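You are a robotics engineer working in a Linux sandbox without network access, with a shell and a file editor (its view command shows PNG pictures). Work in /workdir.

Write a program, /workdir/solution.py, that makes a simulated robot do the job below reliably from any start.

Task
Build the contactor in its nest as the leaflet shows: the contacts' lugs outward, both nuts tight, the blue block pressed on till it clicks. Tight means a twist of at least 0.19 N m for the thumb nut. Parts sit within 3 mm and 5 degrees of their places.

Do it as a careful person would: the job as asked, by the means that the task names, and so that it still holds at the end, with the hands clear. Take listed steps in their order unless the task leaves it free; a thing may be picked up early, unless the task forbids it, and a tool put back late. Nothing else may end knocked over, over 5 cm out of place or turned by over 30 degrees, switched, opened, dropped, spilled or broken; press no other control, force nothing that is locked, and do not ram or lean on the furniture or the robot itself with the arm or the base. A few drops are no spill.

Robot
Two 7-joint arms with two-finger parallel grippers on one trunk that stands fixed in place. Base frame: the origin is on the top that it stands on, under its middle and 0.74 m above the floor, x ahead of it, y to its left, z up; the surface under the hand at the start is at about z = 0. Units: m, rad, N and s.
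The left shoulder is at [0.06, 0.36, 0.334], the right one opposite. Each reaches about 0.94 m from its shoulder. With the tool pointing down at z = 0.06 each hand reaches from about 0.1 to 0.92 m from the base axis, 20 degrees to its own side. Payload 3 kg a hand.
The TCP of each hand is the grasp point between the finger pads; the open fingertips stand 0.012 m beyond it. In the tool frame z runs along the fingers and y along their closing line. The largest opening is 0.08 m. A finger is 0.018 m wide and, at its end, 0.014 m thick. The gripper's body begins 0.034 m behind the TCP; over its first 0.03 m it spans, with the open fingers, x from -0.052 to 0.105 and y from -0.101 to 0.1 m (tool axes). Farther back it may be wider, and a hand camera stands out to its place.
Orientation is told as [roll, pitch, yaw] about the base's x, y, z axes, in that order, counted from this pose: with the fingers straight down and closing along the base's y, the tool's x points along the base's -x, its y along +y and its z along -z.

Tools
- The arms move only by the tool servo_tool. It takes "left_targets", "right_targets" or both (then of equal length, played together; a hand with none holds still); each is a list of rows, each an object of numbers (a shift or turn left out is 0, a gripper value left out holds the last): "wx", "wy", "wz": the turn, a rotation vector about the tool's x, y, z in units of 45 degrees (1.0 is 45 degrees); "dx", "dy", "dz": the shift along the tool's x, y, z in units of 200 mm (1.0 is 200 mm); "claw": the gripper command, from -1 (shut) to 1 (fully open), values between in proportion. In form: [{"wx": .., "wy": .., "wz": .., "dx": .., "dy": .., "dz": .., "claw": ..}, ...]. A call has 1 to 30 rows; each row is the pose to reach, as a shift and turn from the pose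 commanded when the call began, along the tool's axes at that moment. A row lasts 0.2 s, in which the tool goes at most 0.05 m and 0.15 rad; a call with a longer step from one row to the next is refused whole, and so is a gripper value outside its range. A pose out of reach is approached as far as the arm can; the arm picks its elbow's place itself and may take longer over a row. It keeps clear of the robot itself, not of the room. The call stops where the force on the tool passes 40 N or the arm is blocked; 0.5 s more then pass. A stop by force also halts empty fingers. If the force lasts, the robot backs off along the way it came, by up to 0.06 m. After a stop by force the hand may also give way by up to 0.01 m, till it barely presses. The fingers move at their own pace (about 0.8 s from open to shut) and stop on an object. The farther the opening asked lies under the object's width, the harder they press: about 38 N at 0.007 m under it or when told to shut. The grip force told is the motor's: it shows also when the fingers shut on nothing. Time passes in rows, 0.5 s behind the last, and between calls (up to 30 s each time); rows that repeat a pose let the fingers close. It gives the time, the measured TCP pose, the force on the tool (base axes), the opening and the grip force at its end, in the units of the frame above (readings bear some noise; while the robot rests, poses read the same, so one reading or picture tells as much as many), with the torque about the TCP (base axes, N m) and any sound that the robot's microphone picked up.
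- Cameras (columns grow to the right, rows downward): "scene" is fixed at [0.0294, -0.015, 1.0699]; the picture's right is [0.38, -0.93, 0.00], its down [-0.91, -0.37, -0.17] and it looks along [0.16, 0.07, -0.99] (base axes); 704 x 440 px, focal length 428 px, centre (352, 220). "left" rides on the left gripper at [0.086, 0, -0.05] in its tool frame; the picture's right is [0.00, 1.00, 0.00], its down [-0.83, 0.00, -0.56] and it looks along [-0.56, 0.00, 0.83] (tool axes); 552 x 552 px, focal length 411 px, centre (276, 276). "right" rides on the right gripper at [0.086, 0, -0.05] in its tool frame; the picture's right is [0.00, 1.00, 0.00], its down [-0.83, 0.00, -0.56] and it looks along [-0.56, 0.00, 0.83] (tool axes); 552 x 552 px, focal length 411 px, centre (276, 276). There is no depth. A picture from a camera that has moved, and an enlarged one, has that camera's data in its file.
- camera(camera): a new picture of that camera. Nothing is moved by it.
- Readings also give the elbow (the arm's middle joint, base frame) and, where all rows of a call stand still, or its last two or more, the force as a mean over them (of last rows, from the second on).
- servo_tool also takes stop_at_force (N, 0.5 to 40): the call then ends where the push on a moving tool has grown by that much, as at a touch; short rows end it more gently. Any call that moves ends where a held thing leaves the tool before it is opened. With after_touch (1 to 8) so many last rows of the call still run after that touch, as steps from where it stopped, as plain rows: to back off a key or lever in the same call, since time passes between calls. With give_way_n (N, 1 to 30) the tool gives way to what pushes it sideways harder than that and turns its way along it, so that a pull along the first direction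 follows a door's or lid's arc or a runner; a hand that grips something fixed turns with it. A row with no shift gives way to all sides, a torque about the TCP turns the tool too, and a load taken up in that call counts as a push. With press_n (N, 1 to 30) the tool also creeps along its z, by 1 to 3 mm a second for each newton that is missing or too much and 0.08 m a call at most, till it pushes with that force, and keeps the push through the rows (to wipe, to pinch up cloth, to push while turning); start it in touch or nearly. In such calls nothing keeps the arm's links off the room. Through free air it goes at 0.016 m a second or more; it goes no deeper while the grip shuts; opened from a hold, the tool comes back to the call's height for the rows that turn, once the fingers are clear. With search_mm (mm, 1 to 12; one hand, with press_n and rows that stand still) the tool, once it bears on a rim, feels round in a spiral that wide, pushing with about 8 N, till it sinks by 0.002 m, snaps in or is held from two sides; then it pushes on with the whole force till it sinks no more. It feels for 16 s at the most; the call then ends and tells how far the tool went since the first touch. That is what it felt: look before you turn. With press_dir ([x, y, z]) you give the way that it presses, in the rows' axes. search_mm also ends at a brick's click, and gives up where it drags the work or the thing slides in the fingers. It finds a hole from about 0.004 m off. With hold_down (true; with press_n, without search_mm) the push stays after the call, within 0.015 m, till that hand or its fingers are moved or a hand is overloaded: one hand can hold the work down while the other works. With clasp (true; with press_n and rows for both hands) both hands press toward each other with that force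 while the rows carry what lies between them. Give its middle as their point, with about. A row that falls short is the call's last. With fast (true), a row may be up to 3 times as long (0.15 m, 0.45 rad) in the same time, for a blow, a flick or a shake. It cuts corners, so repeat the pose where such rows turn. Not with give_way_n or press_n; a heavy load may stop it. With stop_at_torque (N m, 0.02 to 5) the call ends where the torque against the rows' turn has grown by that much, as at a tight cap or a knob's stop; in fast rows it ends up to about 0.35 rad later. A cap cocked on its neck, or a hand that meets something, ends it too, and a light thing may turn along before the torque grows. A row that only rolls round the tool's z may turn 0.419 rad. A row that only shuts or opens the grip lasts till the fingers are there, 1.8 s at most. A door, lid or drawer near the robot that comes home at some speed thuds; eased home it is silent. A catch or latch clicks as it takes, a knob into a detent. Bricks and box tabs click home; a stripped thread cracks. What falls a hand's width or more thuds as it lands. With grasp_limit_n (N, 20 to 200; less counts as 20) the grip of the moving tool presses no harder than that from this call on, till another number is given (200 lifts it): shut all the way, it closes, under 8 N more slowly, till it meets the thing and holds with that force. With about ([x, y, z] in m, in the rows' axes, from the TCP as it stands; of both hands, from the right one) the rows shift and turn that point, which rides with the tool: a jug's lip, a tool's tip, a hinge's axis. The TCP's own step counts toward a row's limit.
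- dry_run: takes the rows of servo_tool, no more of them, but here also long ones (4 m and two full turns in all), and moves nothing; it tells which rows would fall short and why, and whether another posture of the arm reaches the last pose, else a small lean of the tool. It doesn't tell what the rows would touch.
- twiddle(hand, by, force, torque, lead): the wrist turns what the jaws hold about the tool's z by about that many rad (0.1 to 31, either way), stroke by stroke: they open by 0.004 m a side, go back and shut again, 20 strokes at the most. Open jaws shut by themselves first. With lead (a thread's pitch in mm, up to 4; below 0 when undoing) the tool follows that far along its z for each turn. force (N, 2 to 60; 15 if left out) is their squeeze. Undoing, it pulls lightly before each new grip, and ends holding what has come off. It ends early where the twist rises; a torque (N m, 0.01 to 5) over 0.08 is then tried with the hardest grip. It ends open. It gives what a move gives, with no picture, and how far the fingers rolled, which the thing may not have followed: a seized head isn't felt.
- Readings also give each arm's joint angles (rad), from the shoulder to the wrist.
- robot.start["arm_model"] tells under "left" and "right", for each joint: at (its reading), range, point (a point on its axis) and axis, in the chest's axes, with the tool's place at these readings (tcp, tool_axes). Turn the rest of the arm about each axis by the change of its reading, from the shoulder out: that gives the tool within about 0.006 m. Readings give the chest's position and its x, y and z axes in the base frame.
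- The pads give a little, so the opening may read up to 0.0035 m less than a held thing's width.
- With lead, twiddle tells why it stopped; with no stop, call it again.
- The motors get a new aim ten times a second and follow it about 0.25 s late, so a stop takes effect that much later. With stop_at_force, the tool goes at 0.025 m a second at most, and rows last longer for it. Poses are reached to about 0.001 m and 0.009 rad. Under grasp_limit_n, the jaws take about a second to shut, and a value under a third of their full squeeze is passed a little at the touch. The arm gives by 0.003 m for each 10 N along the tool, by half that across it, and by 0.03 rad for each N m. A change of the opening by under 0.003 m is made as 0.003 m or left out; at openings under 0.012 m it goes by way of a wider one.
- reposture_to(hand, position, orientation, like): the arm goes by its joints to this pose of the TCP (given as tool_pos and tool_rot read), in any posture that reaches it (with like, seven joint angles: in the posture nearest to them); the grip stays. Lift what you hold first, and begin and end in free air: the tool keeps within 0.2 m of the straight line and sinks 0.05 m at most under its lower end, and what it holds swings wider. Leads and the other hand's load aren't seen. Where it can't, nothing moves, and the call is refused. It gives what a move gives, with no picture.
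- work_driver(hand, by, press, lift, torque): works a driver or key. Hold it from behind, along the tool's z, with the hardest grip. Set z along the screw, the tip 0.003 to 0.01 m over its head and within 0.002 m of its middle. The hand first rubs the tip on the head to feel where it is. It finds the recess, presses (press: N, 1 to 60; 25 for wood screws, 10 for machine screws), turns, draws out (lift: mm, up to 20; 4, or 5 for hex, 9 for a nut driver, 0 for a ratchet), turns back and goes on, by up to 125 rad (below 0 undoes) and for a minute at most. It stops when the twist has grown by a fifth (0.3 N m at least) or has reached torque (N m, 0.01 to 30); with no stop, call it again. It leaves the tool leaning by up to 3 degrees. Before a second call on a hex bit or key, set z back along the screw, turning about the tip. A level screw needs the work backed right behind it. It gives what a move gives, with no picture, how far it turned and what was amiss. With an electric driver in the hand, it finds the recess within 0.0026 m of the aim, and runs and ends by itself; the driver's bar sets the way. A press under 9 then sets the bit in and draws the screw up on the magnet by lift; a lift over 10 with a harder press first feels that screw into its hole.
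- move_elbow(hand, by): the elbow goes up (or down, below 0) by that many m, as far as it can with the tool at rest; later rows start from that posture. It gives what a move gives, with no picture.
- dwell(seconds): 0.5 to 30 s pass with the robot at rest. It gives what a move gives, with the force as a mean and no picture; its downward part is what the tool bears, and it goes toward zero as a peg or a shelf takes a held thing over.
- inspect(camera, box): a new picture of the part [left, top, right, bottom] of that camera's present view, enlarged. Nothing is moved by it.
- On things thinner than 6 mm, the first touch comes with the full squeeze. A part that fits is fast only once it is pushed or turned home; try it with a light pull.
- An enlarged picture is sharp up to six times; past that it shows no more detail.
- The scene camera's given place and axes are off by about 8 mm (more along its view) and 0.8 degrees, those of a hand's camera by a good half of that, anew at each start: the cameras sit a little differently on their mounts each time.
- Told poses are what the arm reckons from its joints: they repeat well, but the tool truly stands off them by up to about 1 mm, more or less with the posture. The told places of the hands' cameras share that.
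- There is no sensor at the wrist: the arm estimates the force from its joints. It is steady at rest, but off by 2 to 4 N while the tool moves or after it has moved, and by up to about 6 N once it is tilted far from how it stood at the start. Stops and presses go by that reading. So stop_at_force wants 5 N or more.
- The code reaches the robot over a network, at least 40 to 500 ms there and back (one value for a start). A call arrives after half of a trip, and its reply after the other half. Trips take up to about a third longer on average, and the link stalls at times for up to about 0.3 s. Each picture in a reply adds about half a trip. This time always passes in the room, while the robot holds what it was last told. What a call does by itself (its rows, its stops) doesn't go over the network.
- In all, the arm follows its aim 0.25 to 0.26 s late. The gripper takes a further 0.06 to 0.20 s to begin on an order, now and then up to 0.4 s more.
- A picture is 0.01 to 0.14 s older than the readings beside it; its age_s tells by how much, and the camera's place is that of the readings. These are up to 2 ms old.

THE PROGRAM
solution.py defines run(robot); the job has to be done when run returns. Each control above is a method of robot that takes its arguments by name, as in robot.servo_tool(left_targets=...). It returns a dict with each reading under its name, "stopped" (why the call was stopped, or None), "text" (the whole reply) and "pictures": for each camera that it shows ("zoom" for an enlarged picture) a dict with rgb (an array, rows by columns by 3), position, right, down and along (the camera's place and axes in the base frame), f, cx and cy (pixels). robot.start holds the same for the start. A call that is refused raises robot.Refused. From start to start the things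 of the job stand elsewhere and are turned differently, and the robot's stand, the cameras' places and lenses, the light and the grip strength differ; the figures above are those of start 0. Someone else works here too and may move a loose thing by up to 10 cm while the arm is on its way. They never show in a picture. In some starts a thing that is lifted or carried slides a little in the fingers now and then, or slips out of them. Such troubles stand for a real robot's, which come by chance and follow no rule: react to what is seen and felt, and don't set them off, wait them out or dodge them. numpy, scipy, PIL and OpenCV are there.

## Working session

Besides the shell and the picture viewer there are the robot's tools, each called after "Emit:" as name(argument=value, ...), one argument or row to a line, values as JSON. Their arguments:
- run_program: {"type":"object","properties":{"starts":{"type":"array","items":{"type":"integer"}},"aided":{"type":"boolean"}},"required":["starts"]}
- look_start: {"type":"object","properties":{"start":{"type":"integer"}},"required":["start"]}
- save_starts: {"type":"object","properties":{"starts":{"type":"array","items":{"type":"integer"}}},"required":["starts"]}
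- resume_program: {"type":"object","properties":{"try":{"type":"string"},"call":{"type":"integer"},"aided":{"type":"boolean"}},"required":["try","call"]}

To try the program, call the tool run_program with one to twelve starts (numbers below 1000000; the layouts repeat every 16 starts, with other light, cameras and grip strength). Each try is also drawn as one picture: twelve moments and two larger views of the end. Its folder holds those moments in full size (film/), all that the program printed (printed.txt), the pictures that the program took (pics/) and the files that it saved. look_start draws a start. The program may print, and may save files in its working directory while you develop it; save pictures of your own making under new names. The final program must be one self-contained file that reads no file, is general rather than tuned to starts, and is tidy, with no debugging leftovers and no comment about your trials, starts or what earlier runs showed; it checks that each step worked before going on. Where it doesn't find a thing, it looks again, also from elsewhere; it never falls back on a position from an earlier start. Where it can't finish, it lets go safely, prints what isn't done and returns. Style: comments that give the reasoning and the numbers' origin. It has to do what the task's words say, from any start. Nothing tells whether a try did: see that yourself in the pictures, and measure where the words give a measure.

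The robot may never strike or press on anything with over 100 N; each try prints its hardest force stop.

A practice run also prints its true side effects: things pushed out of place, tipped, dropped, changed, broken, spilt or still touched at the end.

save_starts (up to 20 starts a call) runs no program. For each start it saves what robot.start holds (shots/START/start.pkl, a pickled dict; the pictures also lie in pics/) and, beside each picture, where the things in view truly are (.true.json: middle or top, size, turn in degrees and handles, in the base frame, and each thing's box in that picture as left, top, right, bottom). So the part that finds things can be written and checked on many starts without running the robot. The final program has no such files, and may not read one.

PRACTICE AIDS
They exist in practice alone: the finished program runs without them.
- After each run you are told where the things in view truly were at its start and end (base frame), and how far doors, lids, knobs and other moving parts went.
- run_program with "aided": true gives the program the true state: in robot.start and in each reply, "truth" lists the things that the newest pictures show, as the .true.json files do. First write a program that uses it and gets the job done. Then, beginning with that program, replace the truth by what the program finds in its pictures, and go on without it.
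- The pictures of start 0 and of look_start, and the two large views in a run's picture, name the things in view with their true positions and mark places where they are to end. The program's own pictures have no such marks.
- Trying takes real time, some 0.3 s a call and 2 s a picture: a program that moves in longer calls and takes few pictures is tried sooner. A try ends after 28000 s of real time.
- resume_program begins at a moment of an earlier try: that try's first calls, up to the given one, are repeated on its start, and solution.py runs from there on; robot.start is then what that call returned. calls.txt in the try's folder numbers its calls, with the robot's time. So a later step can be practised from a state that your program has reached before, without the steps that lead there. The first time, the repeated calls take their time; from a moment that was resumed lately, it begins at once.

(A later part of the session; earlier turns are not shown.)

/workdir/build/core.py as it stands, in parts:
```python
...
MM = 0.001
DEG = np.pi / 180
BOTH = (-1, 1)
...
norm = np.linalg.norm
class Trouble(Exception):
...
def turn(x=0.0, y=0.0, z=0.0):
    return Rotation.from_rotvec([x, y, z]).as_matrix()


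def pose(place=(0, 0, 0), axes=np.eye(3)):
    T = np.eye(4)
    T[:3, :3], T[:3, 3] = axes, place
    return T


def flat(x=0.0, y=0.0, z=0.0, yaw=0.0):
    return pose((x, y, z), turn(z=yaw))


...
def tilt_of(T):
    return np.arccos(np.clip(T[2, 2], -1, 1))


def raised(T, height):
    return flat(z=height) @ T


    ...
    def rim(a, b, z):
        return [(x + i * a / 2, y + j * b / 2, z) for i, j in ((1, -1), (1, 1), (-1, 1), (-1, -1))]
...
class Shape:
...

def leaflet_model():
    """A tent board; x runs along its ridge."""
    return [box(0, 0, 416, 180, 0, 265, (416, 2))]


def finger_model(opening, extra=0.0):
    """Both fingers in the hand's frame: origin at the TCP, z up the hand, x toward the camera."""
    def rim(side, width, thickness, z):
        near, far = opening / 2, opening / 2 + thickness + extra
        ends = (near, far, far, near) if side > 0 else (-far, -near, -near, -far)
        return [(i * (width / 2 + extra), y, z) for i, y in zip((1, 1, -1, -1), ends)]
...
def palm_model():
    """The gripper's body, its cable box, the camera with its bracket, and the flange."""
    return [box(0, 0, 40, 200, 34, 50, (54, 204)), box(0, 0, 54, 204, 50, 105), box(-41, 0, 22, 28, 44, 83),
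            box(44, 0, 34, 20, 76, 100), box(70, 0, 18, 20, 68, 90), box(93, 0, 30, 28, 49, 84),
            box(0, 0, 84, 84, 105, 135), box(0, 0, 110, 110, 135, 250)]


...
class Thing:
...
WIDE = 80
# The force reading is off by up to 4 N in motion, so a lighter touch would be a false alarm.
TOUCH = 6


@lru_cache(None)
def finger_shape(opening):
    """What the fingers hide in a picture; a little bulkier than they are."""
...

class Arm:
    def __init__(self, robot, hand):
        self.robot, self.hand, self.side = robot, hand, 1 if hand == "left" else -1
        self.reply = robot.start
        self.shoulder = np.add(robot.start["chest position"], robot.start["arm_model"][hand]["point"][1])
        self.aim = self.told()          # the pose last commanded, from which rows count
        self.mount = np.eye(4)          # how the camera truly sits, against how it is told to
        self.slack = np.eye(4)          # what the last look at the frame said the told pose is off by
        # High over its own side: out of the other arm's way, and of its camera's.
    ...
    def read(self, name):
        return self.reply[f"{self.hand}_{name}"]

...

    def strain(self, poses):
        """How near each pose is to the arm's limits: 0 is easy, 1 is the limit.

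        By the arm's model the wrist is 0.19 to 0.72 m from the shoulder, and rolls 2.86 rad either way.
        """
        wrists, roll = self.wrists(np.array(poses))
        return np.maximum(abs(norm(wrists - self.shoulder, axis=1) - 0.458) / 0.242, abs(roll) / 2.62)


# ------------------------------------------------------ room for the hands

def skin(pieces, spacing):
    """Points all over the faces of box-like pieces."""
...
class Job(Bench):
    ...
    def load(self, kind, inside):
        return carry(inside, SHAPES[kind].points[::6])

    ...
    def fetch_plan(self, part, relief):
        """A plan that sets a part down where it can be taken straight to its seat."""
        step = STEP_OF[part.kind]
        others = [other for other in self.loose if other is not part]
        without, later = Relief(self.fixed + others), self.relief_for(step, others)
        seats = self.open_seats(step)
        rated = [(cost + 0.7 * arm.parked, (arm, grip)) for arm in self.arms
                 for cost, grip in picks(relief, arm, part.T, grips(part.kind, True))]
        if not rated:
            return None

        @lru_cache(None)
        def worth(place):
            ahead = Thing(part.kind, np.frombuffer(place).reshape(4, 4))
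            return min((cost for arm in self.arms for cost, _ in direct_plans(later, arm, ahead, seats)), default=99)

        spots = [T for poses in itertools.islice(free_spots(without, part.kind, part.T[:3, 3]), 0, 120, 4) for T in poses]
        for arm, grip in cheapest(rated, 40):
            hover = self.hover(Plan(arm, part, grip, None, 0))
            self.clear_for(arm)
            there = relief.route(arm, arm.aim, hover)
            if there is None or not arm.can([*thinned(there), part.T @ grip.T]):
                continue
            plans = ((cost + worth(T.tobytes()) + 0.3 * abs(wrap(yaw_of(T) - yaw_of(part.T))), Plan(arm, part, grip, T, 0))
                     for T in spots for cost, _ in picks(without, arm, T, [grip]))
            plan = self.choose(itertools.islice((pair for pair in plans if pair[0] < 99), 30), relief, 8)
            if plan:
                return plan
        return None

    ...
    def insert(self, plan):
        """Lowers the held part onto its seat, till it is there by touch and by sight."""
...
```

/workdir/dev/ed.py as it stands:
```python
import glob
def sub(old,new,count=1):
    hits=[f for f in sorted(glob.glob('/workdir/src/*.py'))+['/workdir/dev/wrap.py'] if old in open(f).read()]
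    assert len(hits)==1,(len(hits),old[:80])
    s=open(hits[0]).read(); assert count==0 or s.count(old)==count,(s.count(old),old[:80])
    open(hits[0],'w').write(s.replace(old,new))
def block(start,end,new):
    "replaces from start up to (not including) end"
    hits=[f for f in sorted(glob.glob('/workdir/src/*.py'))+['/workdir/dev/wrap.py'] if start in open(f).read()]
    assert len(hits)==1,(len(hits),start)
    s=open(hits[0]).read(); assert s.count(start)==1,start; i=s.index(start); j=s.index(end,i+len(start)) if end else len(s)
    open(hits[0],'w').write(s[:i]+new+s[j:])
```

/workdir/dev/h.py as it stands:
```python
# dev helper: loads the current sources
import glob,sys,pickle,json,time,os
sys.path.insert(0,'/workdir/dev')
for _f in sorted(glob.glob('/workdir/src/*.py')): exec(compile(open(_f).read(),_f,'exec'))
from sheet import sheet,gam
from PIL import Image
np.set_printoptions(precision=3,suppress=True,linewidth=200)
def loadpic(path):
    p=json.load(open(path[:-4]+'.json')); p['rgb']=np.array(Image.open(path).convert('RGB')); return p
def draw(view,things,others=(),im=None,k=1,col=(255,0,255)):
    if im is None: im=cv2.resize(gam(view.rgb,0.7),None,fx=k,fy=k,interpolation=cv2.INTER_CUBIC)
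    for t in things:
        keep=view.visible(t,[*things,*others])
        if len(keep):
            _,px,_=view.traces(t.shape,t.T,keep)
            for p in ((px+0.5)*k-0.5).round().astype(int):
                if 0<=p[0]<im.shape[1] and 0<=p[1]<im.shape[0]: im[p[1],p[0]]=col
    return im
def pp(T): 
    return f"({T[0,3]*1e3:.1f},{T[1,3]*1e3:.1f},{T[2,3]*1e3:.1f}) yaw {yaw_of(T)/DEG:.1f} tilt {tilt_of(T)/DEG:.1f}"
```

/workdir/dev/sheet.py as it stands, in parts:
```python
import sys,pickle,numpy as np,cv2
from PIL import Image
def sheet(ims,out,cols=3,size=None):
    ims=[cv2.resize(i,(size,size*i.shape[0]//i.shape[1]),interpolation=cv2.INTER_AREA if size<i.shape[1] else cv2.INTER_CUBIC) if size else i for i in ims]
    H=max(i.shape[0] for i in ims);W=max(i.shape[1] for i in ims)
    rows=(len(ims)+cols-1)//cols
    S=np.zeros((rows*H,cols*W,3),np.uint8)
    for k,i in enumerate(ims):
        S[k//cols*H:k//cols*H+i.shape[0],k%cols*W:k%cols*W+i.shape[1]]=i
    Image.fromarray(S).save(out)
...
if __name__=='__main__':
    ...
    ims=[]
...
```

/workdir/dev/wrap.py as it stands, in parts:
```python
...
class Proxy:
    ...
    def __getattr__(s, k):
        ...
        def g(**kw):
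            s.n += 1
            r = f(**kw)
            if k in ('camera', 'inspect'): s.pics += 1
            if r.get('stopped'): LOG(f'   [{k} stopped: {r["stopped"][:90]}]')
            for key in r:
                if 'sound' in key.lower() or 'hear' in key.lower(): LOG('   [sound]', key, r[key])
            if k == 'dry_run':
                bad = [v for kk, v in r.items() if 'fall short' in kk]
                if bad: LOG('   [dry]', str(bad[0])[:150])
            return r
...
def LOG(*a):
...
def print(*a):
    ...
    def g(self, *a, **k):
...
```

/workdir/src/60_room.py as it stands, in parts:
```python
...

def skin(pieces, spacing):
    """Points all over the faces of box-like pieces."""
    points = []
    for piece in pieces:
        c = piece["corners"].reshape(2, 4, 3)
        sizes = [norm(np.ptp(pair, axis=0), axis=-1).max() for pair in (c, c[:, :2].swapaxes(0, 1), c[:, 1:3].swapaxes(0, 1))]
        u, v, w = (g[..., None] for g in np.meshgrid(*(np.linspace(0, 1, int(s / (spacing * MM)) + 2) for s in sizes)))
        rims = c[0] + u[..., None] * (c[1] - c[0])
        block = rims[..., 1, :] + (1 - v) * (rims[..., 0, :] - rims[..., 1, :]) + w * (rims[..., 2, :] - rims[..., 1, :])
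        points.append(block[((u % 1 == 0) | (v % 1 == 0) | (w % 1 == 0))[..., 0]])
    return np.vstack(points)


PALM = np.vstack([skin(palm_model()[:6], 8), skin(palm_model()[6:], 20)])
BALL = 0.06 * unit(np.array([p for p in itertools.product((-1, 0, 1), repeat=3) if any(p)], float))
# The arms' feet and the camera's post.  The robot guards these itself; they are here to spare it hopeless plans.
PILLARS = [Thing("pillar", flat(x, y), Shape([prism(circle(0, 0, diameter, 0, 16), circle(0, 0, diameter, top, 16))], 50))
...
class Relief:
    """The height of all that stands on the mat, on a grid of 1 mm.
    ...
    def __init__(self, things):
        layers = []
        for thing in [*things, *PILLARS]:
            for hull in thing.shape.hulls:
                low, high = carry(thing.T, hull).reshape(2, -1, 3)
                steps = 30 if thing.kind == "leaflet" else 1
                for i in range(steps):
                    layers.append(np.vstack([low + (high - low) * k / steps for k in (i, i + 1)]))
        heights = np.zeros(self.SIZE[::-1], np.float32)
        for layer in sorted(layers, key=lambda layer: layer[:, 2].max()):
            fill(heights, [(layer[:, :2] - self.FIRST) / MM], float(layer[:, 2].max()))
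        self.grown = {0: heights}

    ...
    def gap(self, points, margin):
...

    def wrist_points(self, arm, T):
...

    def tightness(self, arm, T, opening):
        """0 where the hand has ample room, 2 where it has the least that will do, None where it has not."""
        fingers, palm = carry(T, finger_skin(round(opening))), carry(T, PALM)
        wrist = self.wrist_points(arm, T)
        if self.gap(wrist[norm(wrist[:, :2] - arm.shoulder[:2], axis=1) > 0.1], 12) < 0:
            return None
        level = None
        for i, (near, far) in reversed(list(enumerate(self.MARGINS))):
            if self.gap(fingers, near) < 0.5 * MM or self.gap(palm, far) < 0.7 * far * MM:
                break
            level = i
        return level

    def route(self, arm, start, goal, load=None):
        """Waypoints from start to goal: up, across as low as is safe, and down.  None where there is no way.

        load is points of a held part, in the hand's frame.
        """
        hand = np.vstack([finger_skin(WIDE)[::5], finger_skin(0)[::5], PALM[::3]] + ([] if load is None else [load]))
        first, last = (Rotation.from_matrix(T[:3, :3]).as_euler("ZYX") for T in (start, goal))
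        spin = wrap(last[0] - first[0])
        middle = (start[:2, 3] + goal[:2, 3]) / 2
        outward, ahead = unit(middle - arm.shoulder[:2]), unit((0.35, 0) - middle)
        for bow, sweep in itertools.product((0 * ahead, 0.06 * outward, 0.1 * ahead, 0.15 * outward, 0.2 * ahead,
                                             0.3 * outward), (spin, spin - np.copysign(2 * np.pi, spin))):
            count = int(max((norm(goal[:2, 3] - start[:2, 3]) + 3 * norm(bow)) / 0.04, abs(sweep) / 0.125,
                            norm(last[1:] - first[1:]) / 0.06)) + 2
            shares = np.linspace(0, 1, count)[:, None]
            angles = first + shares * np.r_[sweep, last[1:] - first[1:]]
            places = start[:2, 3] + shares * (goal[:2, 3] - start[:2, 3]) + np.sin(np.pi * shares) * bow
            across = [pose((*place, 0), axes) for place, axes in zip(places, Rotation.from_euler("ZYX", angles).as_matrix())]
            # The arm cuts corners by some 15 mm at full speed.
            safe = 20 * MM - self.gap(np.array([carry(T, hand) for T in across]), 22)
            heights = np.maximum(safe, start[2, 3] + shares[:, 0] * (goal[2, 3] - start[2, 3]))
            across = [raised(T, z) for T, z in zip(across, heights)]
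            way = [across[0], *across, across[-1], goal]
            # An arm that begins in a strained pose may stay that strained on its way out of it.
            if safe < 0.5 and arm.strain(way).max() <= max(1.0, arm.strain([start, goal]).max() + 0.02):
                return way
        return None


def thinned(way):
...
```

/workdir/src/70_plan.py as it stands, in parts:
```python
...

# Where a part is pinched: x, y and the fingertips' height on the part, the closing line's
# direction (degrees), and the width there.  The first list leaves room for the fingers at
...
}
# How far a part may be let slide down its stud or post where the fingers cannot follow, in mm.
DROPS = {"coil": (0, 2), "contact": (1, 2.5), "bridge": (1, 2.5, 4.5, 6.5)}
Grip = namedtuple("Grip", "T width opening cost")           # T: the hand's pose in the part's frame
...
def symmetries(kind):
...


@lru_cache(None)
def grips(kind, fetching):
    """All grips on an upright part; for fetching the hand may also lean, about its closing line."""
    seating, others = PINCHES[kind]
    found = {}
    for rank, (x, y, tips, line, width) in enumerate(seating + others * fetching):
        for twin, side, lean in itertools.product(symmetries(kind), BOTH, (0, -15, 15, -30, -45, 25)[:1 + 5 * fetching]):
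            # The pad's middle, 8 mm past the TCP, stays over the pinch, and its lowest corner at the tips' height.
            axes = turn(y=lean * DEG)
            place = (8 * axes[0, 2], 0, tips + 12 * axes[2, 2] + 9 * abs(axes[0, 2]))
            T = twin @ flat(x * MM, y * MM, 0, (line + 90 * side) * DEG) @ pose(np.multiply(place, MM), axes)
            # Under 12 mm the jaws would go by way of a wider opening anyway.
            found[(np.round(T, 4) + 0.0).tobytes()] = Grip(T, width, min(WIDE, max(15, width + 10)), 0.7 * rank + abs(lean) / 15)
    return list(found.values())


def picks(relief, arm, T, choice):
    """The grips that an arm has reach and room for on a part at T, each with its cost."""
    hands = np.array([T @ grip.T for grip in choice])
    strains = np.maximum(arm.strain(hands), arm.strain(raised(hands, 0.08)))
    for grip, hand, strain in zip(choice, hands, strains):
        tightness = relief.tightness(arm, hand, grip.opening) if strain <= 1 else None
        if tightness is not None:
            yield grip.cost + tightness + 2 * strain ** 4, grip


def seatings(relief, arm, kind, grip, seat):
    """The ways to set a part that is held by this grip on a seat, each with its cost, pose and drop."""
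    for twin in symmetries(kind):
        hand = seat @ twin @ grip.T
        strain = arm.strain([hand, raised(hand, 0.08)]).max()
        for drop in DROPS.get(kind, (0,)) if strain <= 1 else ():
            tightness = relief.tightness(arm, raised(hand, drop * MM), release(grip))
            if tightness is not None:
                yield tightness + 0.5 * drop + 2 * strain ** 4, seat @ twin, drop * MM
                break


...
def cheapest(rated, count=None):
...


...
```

```bash
cd /workdir; python3 - <<'E'
import sys; sys.path.insert(0,'/workdir/dev')
from ed import *
# skin moves next to the models
s=open('src/60_room.py').read()
i=s.index('def skin'); j=s.index('PALM =')
open('src/60_room.py','w').write(s[:i]+s[j:])
sub('def leaflet_model():','''def skin(pieces, spacing):
    """Points all over the faces of box-like pieces."""
    points = []
    for low, high in (piece["corners"].reshape(2, 4, 3) for piece in pieces):
        sizes = norm([high[1] - high[0], high[2] - high[1], high[0] - low[0]], axis=1)
        shares = np.array(list(itertools.product(*(np.linspace(0, 1, int(s / spacing / MM) + 2) for s in sizes))))
        u, v, w = shares[(shares % 1 == 0).any(1)].T[..., None]
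        below, above = (rim[0] + u * (rim[1] - rim[0]) + v * (rim[2] - rim[1]) for rim in (low, high))
        points.append(below + w * (above - below))
    return np.vstack(points)


def leaflet_model():''')
block("# The arms' feet and the camera's post.","\n\n@lru_cache(None)\ndef finger_skin","")
sub("for thing in [*things, *PILLARS]:","for thing in things:")
sub('''        wrist = self.wrist_points(arm, T)
        if self.gap(wrist[norm(wrist[:, :2] - arm.shoulder[:2], axis=1) > 0.1], 12) < 0:''','''        if self.gap(self.wrist_points(arm, T), 12) < 0:''')
sub('''TOUCH = 6
''','''TOUCH = 6
# The arms' feet and the camera's post, as x, y and the radius within which dry runs let no part of a hand come.
PILLARS = np.array([(0.06, 0.36, 0.097), (0.06, -0.36, 0.097), (0, 0, 0.024)])
BULK = skin(palm_model()[:7] + finger_model(30), 30)
''')
block("    def strain(self, poses):",None,'''    def strain(self, poses):
        """How near each pose is to the arm's limits, or to the robot itself: 0 is easy, 1 is the limit.

        By the arm's model the wrist is 0.19 to 0.72 m from the shoulder, and rolls 2.86 rad either way.
        """
        poses = np.array(poses)
        wrists, roll = self.wrists(poses)
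        stretch = abs(norm(wrists - self.shoulder, axis=1) - 0.456) / 0.25
        return np.max([stretch, abs(roll) / 2.75, 1 - off_pillars(poses, BULK) / 0.2], axis=0)


''')
sub('''class Arm:''','''def off_pillars(poses, points):
    """For each pose, how far these points of the hand keep from the pillars."""
    places = points @ poses[:, :2, :3].transpose(0, 2, 1) + poses[:, None, :2, 3]
    return (norm(places[:, :, None] - PILLARS[:, :2], axis=3) - PILLARS[:, 2]).min((1, 2))


class Arm:''')
block('''            way = [across[0], *across''','''        return None


def thinned''','''            way = [across[0], *across, across[-1], goal]
            # Where an end of the way is strained, or near a pillar, the rest of it may be as much so.
            strains, rooms = arm.strain([start, *way]), off_pillars(np.array([start, *way]), hand)
            if (safe < 0.5 and strains.max() <= max(0.93, *(strains[[0, -1]] + 0.025))
                    and rooms.min() >= min(0.005, *(rooms[[0, -1]] - 0.005))):
                return way
''')
block("# Where a part is pinched","# How far a part may be let",'''# Where a part is pinched: x and y on the part, the closing line's direction (degrees), the width
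# there, and the heights of the fingertips and of the top of the pinched faces.  The first list
# leaves room for the fingers at the seat, the best first; the second is only good for fetching.
PINCHES = {
    "coil": ([(0, 0, 90, 42, 21, 28), (6, 0, 90, 42, 22, 28)], []),
    "spring": ([(0, 0, 90, 31.6, 4, 14)], []),
    "carrier": ([(0, 0, 90, 17.8, 16, 28)], [(0, 0, 0, 73.8, 16, 28), (30, 0, 90, 17.8, 16, 28), (30, 0, 0, 5, 30, 38)]),
    # Across its width a finger would land on the carrier, so a rail goes by its outer studs.
    "rail": ([(0, 0, 0, 65, 15, 21)], [(x, 0, 90, 25.9, 3, 10) for x in (0, 30, 55)] + [(30, 0, 0, 5, 15, 21)]),
    # The lug is the only grip that leaves room for the neighbours; the tips stay over the stud.
    "contact": ([(0, -16.5, 90, 2.9, 12, 19)], [(0, -14, 0, 20.8, 2.5, 19)]),
    "bridge": ([(0, 0, 90, 45.8, 5, 11), (0, 0, 0, 15.8, 5.5, 11), (0, 13, 0, 15.8, 5.5, 11)], []),
    "chute": ([(0, 0, 90, 49.9, 22, 32)], [(55, 0, 90, 49.9, 15, 32), (0, 0, 0, 22, 33, 39)]),
    "nut": ([(0, 0, 90, 24.4, 5, 14)], []),
    "block": ([(0, 0, 90, 31.8, 10, 24), (0, 0, 0, 39.8, 10, 24)], []),
}
# Leans of the hand about its closing line; below 0 the camera goes up.  Steep ones reach in by an arm's foot.
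LEANS = (0, -15, 15, -30, 27, -40, -48, -55, -60)
''')
block("    for rank, (x, y, tips, line, width)","    return list(found.values())",'''    for rank, (x, y, line, width, tips, top) in enumerate(seating + others * fetching):
        for lean in LEANS if fetching else (0,):
            # The pad's middle, 8 mm past the TCP, stays over the pinch, and the palm 4 mm over the mat.
            axes = turn(y=lean * DEG)
            corner = 12 * axes[2, 2] + 9 * abs(axes[0, 2])
            height = max(tips + corner, 4 - (PALM @ axes[2]).min() / MM)
            hand = pose(np.array([8 * axes[0, 2], 0, height]) * MM, axes)
            for twin, side in itertools.product(symmetries(kind), BOTH) if height - corner < top - 5 else ():
                T = twin @ flat(x * MM, y * MM, 0, (line + 90 * side) * DEG) @ hand
                # Under 12 mm the jaws would go by way of a wider opening anyway.
                grip = Grip(T, width, min(WIDE, max(15, width + 10)), 0.6 * rank + abs(lean) / 20)
                found[(np.round(T, 4) + 0.0).tobytes()] = grip
''')
sub("yield grip.cost + tightness + 2 * strain ** 4, grip","yield grip.cost + tightness + strain_cost(strain), grip")
sub("0.5 * drop + 2 * strain ** 4,","0.5 * drop + strain_cost(strain),")
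sub("def picks(",'''def strain_cost(strain):
    """Near the limit it rises steeply, as a dry run is then likely to fail."""
    return 1.5 * strain ** 4 + 80 * max(0.0, strain - 0.93)


def picks(''')
sub("raised(hands, 0.08)","raised(hands, 0.045)")
sub("cheapest(rated, 40)","cheapest(rated, 100)")
sub("LOG('   [dry]', str(bad[0])[:150])","LOG('   [dry]', str(bad[0])[:95])")
E
sed -i 's/height - corner < top - 5 else/height - corner <= top - 5 else/' src/70_plan.py
cat > dev/t_near.py <<'E'
exec(open('/workdir/dev/h.py').read())
class R: start=pickle.load(open('/workdir/shots/5/start.pkl','rb'))
arms=[Arm(R,h) for h in ('left','right')]
KN={'magnet coil':'coil','return spring':'spring','contact carrier':'carrier','contact bridge':'bridge','terminal rail':'rail','fixed contact':'contact','arc chute':'chute','thumb nut':'nut','auxiliary block':'block'}
for s in range(16):
    th=[Thing(KN[t['name']],flat(*t['centre'][:2],0,t['yaw']*DEG)) for t in json.load(open(f'shots/{s}/pics/000_scene.true.json'))['things']]
    rel=Relief(th)
    for t in th:
        r=sorted([(c,a.hand[0],g) for a in arms for c,g in picks(rel,a,t.T,grips(t.kind,True))],key=rating_of)
        if not r or r[0][0]>3.5: print(s,t.kind,pp(t.T)[:14],len(r),[(round(float(c),1),h,g.width,round(tilt_of(g.T)/DEG),round(float(off_pillars((t.T@g.T)[None],BULK)[0])*1e3+97)) for c,h,g in r[:3]])
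E
time python3 dev/t_near.py
```

```text
0 carrier (239.0,444.0,0 36 [(4.1, 'l', 73.8, 40, 150), (4.1, 'l', 73.8, 30, 132), (4.3, 'l', 17.8, 40, 133)]
1 contact (208.0,-404.0, 3 [(5.3, 'r', 20.8, 48, 111), (6.2, 'r', 20.8, 55, 125), (6.3, 'r', 20.8, 60, 133)]
3 bridge (217.0,-407.0, 10 [(3.7, 'r', 15.8, 48, 131), (4.0, 'r', 15.8, 40, 128), (4.1, 'r', 15.8, 48, 142)]
4 contact (191.0,-314.0, 3 [(5.4, 'l', 2.9, 27, 104), (10.2, 'l', 2.9, 48, 98), (10.2, 'r', 2.9, 48, 98)]
5 spring (106.0,-236.0, 18 [(4.2, 'l', 31.6, 27, 107), (4.8, 'l', 31.6, 27, 106), (5.8, 'r', 31.6, 55, 114)]
7 spring (144.0,272.0,0 1 [(8.3, 'r', 31.6, 27, 100)]
8 carrier (181.0,353.0,0 8 [(7.2, 'l', 17.8, 48, 110), (7.6, 'l', 5, 55, 115), (7.8, 'l', 5, 60, 115)]
14 spring (192.0,367.0,0 0 []
real	0m15.940s
user	0m15.101s
sys	0m0.290s
```

```bash
cd /workdir && wc -l src/*.py dev/*.py && cat dev/build.sh && cat src/10_geometry.py src/20_models.py
```

```text
    83 src/10_geometry.py
   216 src/20_models.py
    16 src/25_shapes.py
   177 src/30_vision.py
   143 src/40_finding.py
   164 src/50_arm.py
    95 src/60_room.py
   124 src/70_plan.py
   165 src/80_bench.py
   286 src/90_job.py
    47 dev/dimfit.py
    11 dev/e1.py
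    29 dev/e2.py
    36 dev/e3.py
    30 dev/e4.py
    17 dev/e5.py
    25 dev/e6.py
    12 dev/ed.py
    20 dev/h.py
    43 dev/models.py
    13 dev/mont.py
     1 dev/opt.py
    15 dev/ov.py
    16 dev/rect.py
    18 dev/sheet.py
     7 dev/t.py
    16 dev/t_find.py
    10 dev/t_near.py
    12 dev/t_plan.py
     7 dev/tab.py
    87 dev/vlib.py
    85 dev/wrap.py
    86 dev/xlib.py
  2112 total
#!/bin/bash
# usage: build.sh [extra dev file appended]
cd /workdir
cat src/*.py > build/core.py
cat build/core.py "$@" > solution.py
python3 -m py_compile solution.py && wc -l solution.py
"""Builds the contactor in its nest, in the leaflet's order.

The hand cameras do all the looking.  Every thing has a small solid model, and
the model's edges are fitted to the pictures: to find a part on the mat, to see
how it lies in the fingers, to see where its seat is, and to check that it sits.
Parts that cannot be taken straight to their seat (too near an arm's foot, the
leaflet or the frame, or too far off) are first fetched to a free spot.

Poses are 4 x 4 matrices in metres.  Models and grips are written in millimetres.
"""
import itertools
from collections import Counter, namedtuple
from functools import cached_property, lru_cache

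import cv2
import numpy as np
from scipy.spatial.transform import Rotation

MM = 0.001
DEG = np.pi / 180
BOTH = (-1, 1)
inv = np.linalg.inv
norm = np.linalg.norm


class Trouble(Exception):
    """A step did not work; the text says what was seen or felt."""


# ---------------------------------------------------------------- geometry

def turn(x=0.0, y=0.0, z=0.0):
    return Rotation.from_rotvec([x, y, z]).as_matrix()


def pose(place=(0, 0, 0), axes=np.eye(3)):
    T = np.eye(4)
    T[:3, :3], T[:3, 3] = axes, place
    return T


def flat(x=0.0, y=0.0, z=0.0, yaw=0.0):
    return pose((x, y, z), turn(z=yaw))


def twist(step):
    """The pose made of a shift and a rotation vector, six numbers in all."""
    return pose(step[:3], turn(*step[3:]))


def untwist(T):
    return np.r_[T[:3, 3], Rotation.from_matrix(T[:3, :3]).as_rotvec()]


def carry(T, points):
    return np.asarray(points) @ T[:3, :3].T + T[:3, 3]


def unit(v):
    return v / np.maximum(norm(v, axis=-1, keepdims=True), 1e-12)


def wrap(angle, period=2 * np.pi):
    return (angle + period / 2) % period - period / 2


def yaw_of(T):
    return np.arctan2(T[1, 0], T[0, 0])


def tilt_of(T):
    return np.arccos(np.clip(T[2, 2], -1, 1))


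def raised(T, height):
    return flat(z=height) @ T


def spread(*values):
    """Standard deviations of a pose: three in mm, then three in degrees."""
    return np.array(values, float) * np.repeat([MM, DEG], 3)


# ------------------------------------------------------------ solid models
# A model is a list of pieces.  A piece may have a convex body ("corners" and
# "planes"), sharp "edges", and "wires": centre lines with a radius, whose
# outline depends on where they are seen from.

def prism(low, high):
    low, high = np.array(low, float) * MM, np.array(high, float) * MM
    sides = unit(np.cross(np.roll(low, -1, 0) - low, high - low))
    planes = np.vstack([np.c_[sides, (sides * low).sum(1)],
                        [0, 0, -1, -low[0, 2]], [0, 0, 1, high[0, 2]]])
    edges = [np.stack([rim, np.roll(rim, -1, 0)], 1) for rim in (low, high)]
    return {"planes": planes, "corners": np.vstack([low, high]),
            "edges": np.concatenate(edges + [np.stack([low, high], 1)])}


def box(x, y, length, width, z0, z1, top=None):
    """An upright box about (x, y); top gives its upper size where it tapers."""
    def rim(a, b, z):
        return [(x + i * a / 2, y + j * b / 2, z) for i, j in ((1, -1), (1, 1), (-1, 1), (-1, -1))]
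    return prism(rim(length, width, z0), rim(*(top or (length, width)), z1))


def circle(x, y, diameter, z, count):
    angles = np.arange(count) * 2 * np.pi / count
    return np.c_[x + diameter / 2 * np.cos(angles), y + diameter / 2 * np.sin(angles), np.full(count, z)]


def hoop(x, y, diameter, z, wire=0.0):
    """A level circle: the rim of a bore or, with a wire radius, a turn of a spring."""
    count = max(12, int(1.5 * diameter))
    rim = circle(x, y, diameter / np.cos(np.pi / count), z, count) * MM
    return {"wires": [(a, b, wire * MM) for a, b in zip(rim, np.roll(rim, -1, 0))]}


def rod(x, y, diameter, z0, z1):
    body = prism(circle(x, y, diameter, z0, 8), circle(x, y, diameter, z1, 8))
    axis = np.array([(x, y, z0), (x, y, z1)]) * MM
    return {"planes": body["planes"], "corners": body["corners"], "wires": [(*axis, diameter / 2 * MM)]}


def pin(x, y, z0, z1):
    """Pins and studs are all 5 mm thick and taper to 3 mm at the tip."""
    return [rod(x, y, 5, z0, z1 - 2), hoop(x, y, 5, z0), hoop(x, y, 3, z1)]


def square_ring(outer, inner, z0, z1):
    middle, wall = (outer + inner) / 4, (outer - inner) / 2
    return ([box(s * middle, 0, wall, outer, z0, z1) for s in BOTH]
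            + [box(0, s * middle, inner, wall, z0, z1) for s in BOTH])


class Shape:
    """A model, with points strewn along all of its edges."""

    def __init__(self, pieces, spacing=1.5):
        bodies = [p for p in pieces if "planes" in p]
        most = max(len(p["planes"]) for p in bodies)
        self.planes = np.array([np.resize(p["planes"], (most, 4)) for p in bodies])
        self.hulls = [p["corners"] for p in bodies]
        self.low, self.high = np.vstack(self.hulls).min(0), np.vstack(self.hulls).max(0)
        self.middle = (self.low + self.high) / 2

        def strew(a, b, radius=0.0):
            count = max(1, int(norm(b - a) / (spacing * MM)))
            points = a + np.outer((np.arange(count) + 0.5) / count, b - a)
            return np.c_[points, np.tile(np.r_[unit(b - a), radius], (count, 1))]

        marks = [strew(a, b, s * radius) for p in pieces for a, b, radius in p.get("wires", ())
                 for s in (BOTH if radius else (1,))]
        for a, b in (edge for p in pieces for edge in p.get("edges", ())):
            # Where pieces join flush there is no edge: two or all four of the
            # quarters round the line are then filled.
            line = strew(a, b)
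            u = unit(np.cross(b - a, (1, 0, 0) if abs(line[0, 5]) > 0.7 else (0, 0, 1)))
            v = np.cross(line[0, 3:6], u)
            filled = sum(self.holds(line[:, :3] + 0.25 * MM * (i * u + j * v)) for i in BOTH for j in BOTH)
            marks.append(line[(filled < 2) | (filled == 3)])
        marks = np.vstack(marks)
        self.points, self.tangents, self.radii = marks[:, :3], marks[:, 3:6], marks[:, 6:]

    def holds(self, points):
        return ((self.planes[..., :3] @ points.T - self.planes[..., 3:]).max(1) < 0).any(0).astype(int)

    def near(self, point, margin):
        return bool(((point > self.low - margin) & (point < self.high + margin)).all())

    def outline(self, eye):
        return self.points + self.radii * unit(np.cross(self.tangents, self.points - eye))

    def hides(self, points, eye):
        """Which points have this body between them and the eye (shrunk a little, to spare its own edges)."""
        rays = unit(points - eye)
        near = norm(np.cross(rays, self.middle - eye), axis=1) < norm(self.high - self.low) / 2
        gap = self.planes[..., 3:] - 0.15 * MM - self.planes[..., :3] @ points[near].T
        rate = self.planes[..., :3] @ (eye - points[near]).T
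        cut = gap / np.where(abs(rate) < 1e-12, 1e-12, rate)
        enter = np.where(rate <= -1e-12, cut, 0).max(1)
        leave = np.where(rate > -1e-12, cut, 1).min(1)
        hidden = np.zeros(len(points), bool)
        hidden[near] = (enter < leave).any(0)
        return hidden


# All sizes below were measured in hand-camera pictures taken from several sides.
# Each model has its origin under its middle, on the face that it stands on.

def frame_model():
    """The magnet frame as it stands in the nest, 6 mm over the mat; x runs from wall to wall."""
    pieces = [box(0, 0, 132, 89.8, 6, 12), box(0, 0, 18, 18, 12, 44), box(0, 0, 18, 18, 44, 46, (16, 16))]
    for s in BOTH:
        pieces += [box(s * 55.05, 0, 21.9, 89.8, 12, 50), box(s * 58.35, 0, 15.3, 89.8, 50, 66),
                   box(0, s * 43.1, 88.2, 3.6, 12, 21.8), box(s * 37, 0, 7.8, 17.8, 12, 45.9)]
        pieces += pin(s * 58, 0, 66, 119.6)
        for t in BOTH:
            pieces += [box(s * 47.4, t * 27.8, 6.6, 34.2, 50, 66)] + pin(s * 58, t * 30, 66, 74)
    return pieces


def nest_model():
    pieces = [box(0, 0, 184, 110, 0, 6)]
    for s, t in itertools.product(BOTH, BOTH):
        pieces += [box(s * 70.5, t * 42.5, 8, 22, 6, 18), box(s * 59, t * 49.5, 15, 8, 6, 18)]
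    return pieces


def coil_model():
    return square_ring(42, 19.4, 0, 2.5) + square_ring(37.8, 19.4, 2.5, 25.4) + square_ring(42, 19.4, 25.4, 27.9)


def spring_model():
    # The body is what a mask of the mat shows of it; the turns hide too little to matter.
    body = prism(circle(0, 0, 31.6, 0, 16), circle(0, 0, 31.6, 14, 16))
    return [{"planes": body["planes"] * (1, 1, 1, 0), "corners": body["corners"]},
            *(hoop(0, 0, 29, z, 1.3) for z in (1.3, 7, 12.7))]


def carrier_model():
    pieces = [box(0, 0, 81.8, 19.6, 0, 7), box(0, 0, 100, 19.9, 7, 12.2)]
    for x in (-30, 0, 30):
        pieces += [box(x, 0, 13.8, 17.8, 12.2, 28.4), box(x, 0, 5, 13.9, 28.4, 37.5),
                   box(x, 0, 5, 13.9, 37.5, 39.9, (3.1, 12))]
    return pieces


def rail_model():
    pieces = [box(0, 0, 131.9, 25.9, 0, 9.9)]
    for s in BOTH:
        pieces += [hoop(s * 58, 0, 6.1, 9.9), box(s * 15, 0, 6.3, 25.6, 9.9, 13.9),
                   box(s * 43.1, 0, 2.5, 25.6, 9.9, 13.9)]
    return pieces + [piece for x in (-30, 0, 30) for piece in pin(x, 0, 9.9, 22)]


def contact_model():
    """The origin is in the bore; the lug stands at -y, the silver pad lies at +y."""
    return [box(0, -1, 20.8, 33.9, 0, 2.9), box(0, -16.5, 20.8, 2.9, 2.9, 18.9),
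            hoop(0, 0, 6.4, 2.9), hoop(0, 10, 8, 3.2)]


def bridge_model():
    return ([box(s * 5.5, 0, 4.8, 45.8, 0, 2.9) for s in BOTH] + [box(0, s * 15.3, 6.2, 15.2, 0, 2.9) for s in BOTH]
            + [box(s * 7.03, 0, 1.74, 45.8, 2.9, 10.9) for s in BOTH])


def chute_model():
    pieces = [box(0, 0, 132, 49.9, 26.2, 31.9), box(0, 0, 22, 12, 31.9, 38.5)]
    for s in BOTH:
        pieces += [box(s * 56.55, 0, 18.9, 49.9, 0, 26.2), box(s * 15, 0, 2.9, 49.8, 7, 26.2),
                   hoop(s * 58, 0, 6.4, 31.9)]
    return pieces


def nut_model():
    body = prism(circle(0, 0, 24.4, 4, 16), circle(0, 0, 24.4, 14, 16))
    return [{**rod(0, 0, 24.4, 4, 14), "planes": body["planes"], "corners": body["corners"]}, rod(0, 0, 12, 0, 4),
            hoop(0, 0, 24.4, 4), hoop(0, 0, 24.4, 14), hoop(0, 0, 5.6, 14)]


def block_model():
    return [box(0, 0, 39.8, 31.8, 0, 23.9)] + [hoop(s * 11, t * 9, diameter, z) for s in BOTH for t in BOTH
                                               for diameter, z in ((8.6, 24), (5.2, 26))]


def skin(pieces, spacing):
    """Points all over the faces of box-like pieces."""
    points = []
    for low, high in (piece["corners"].reshape(2, 4, 3) for piece in pieces):
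        sizes = norm([high[1] - high[0], high[2] - high[1], high[0] - low[0]], axis=1)
        shares = np.array(list(itertools.product(*(np.linspace(0, 1, int(s / spacing / MM) + 2) for s in sizes))))
        u, v, w = shares[(shares % 1 == 0).any(1)].T[..., None]
        below, above = (rim[0] + u * (rim[1] - rim[0]) + v * (rim[2] - rim[1]) for rim in (low, high))
        points.append(below + w * (above - below))
    return np.vstack(points)


def leaflet_model():
    """A tent board; x runs along its ridge."""
    return [box(0, 0, 416, 180, 0, 265, (416, 2))]


def finger_model(opening, extra=0.0):
    """Both fingers in the hand's frame: origin at the TCP, z up the hand, x toward the camera."""
    def rim(side, width, thickness, z):
        near, far = opening / 2, opening / 2 + thickness + extra
        ends = (near, far, far, near) if side > 0 else (-far, -near, -near, -far)
        return [(i * (width / 2 + extra), y, z) for i, y in zip((1, 1, -1, -1), ends)]
    return [prism(rim(s, *low), rim(s, *high)) for s in BOTH
            for low, high in (((18, 14.5, -12), (22, 26, 21)), ((22, 26, 21), (22, 26, 34)))]


def palm_model():
    """The gripper's body, its cable box, the camera with its bracket, and the flange."""
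    return [box(0, 0, 40, 200, 34, 50, (54, 204)), box(0, 0, 54, 204, 50, 105), box(-41, 0, 22, 28, 44, 83),
            box(44, 0, 34, 20, 76, 100), box(70, 0, 18, 20, 68, 90), box(93, 0, 30, 28, 49, 84),
            box(0, 0, 84, 84, 105, 135), box(0, 0, 110, 110, 135, 250)]
```

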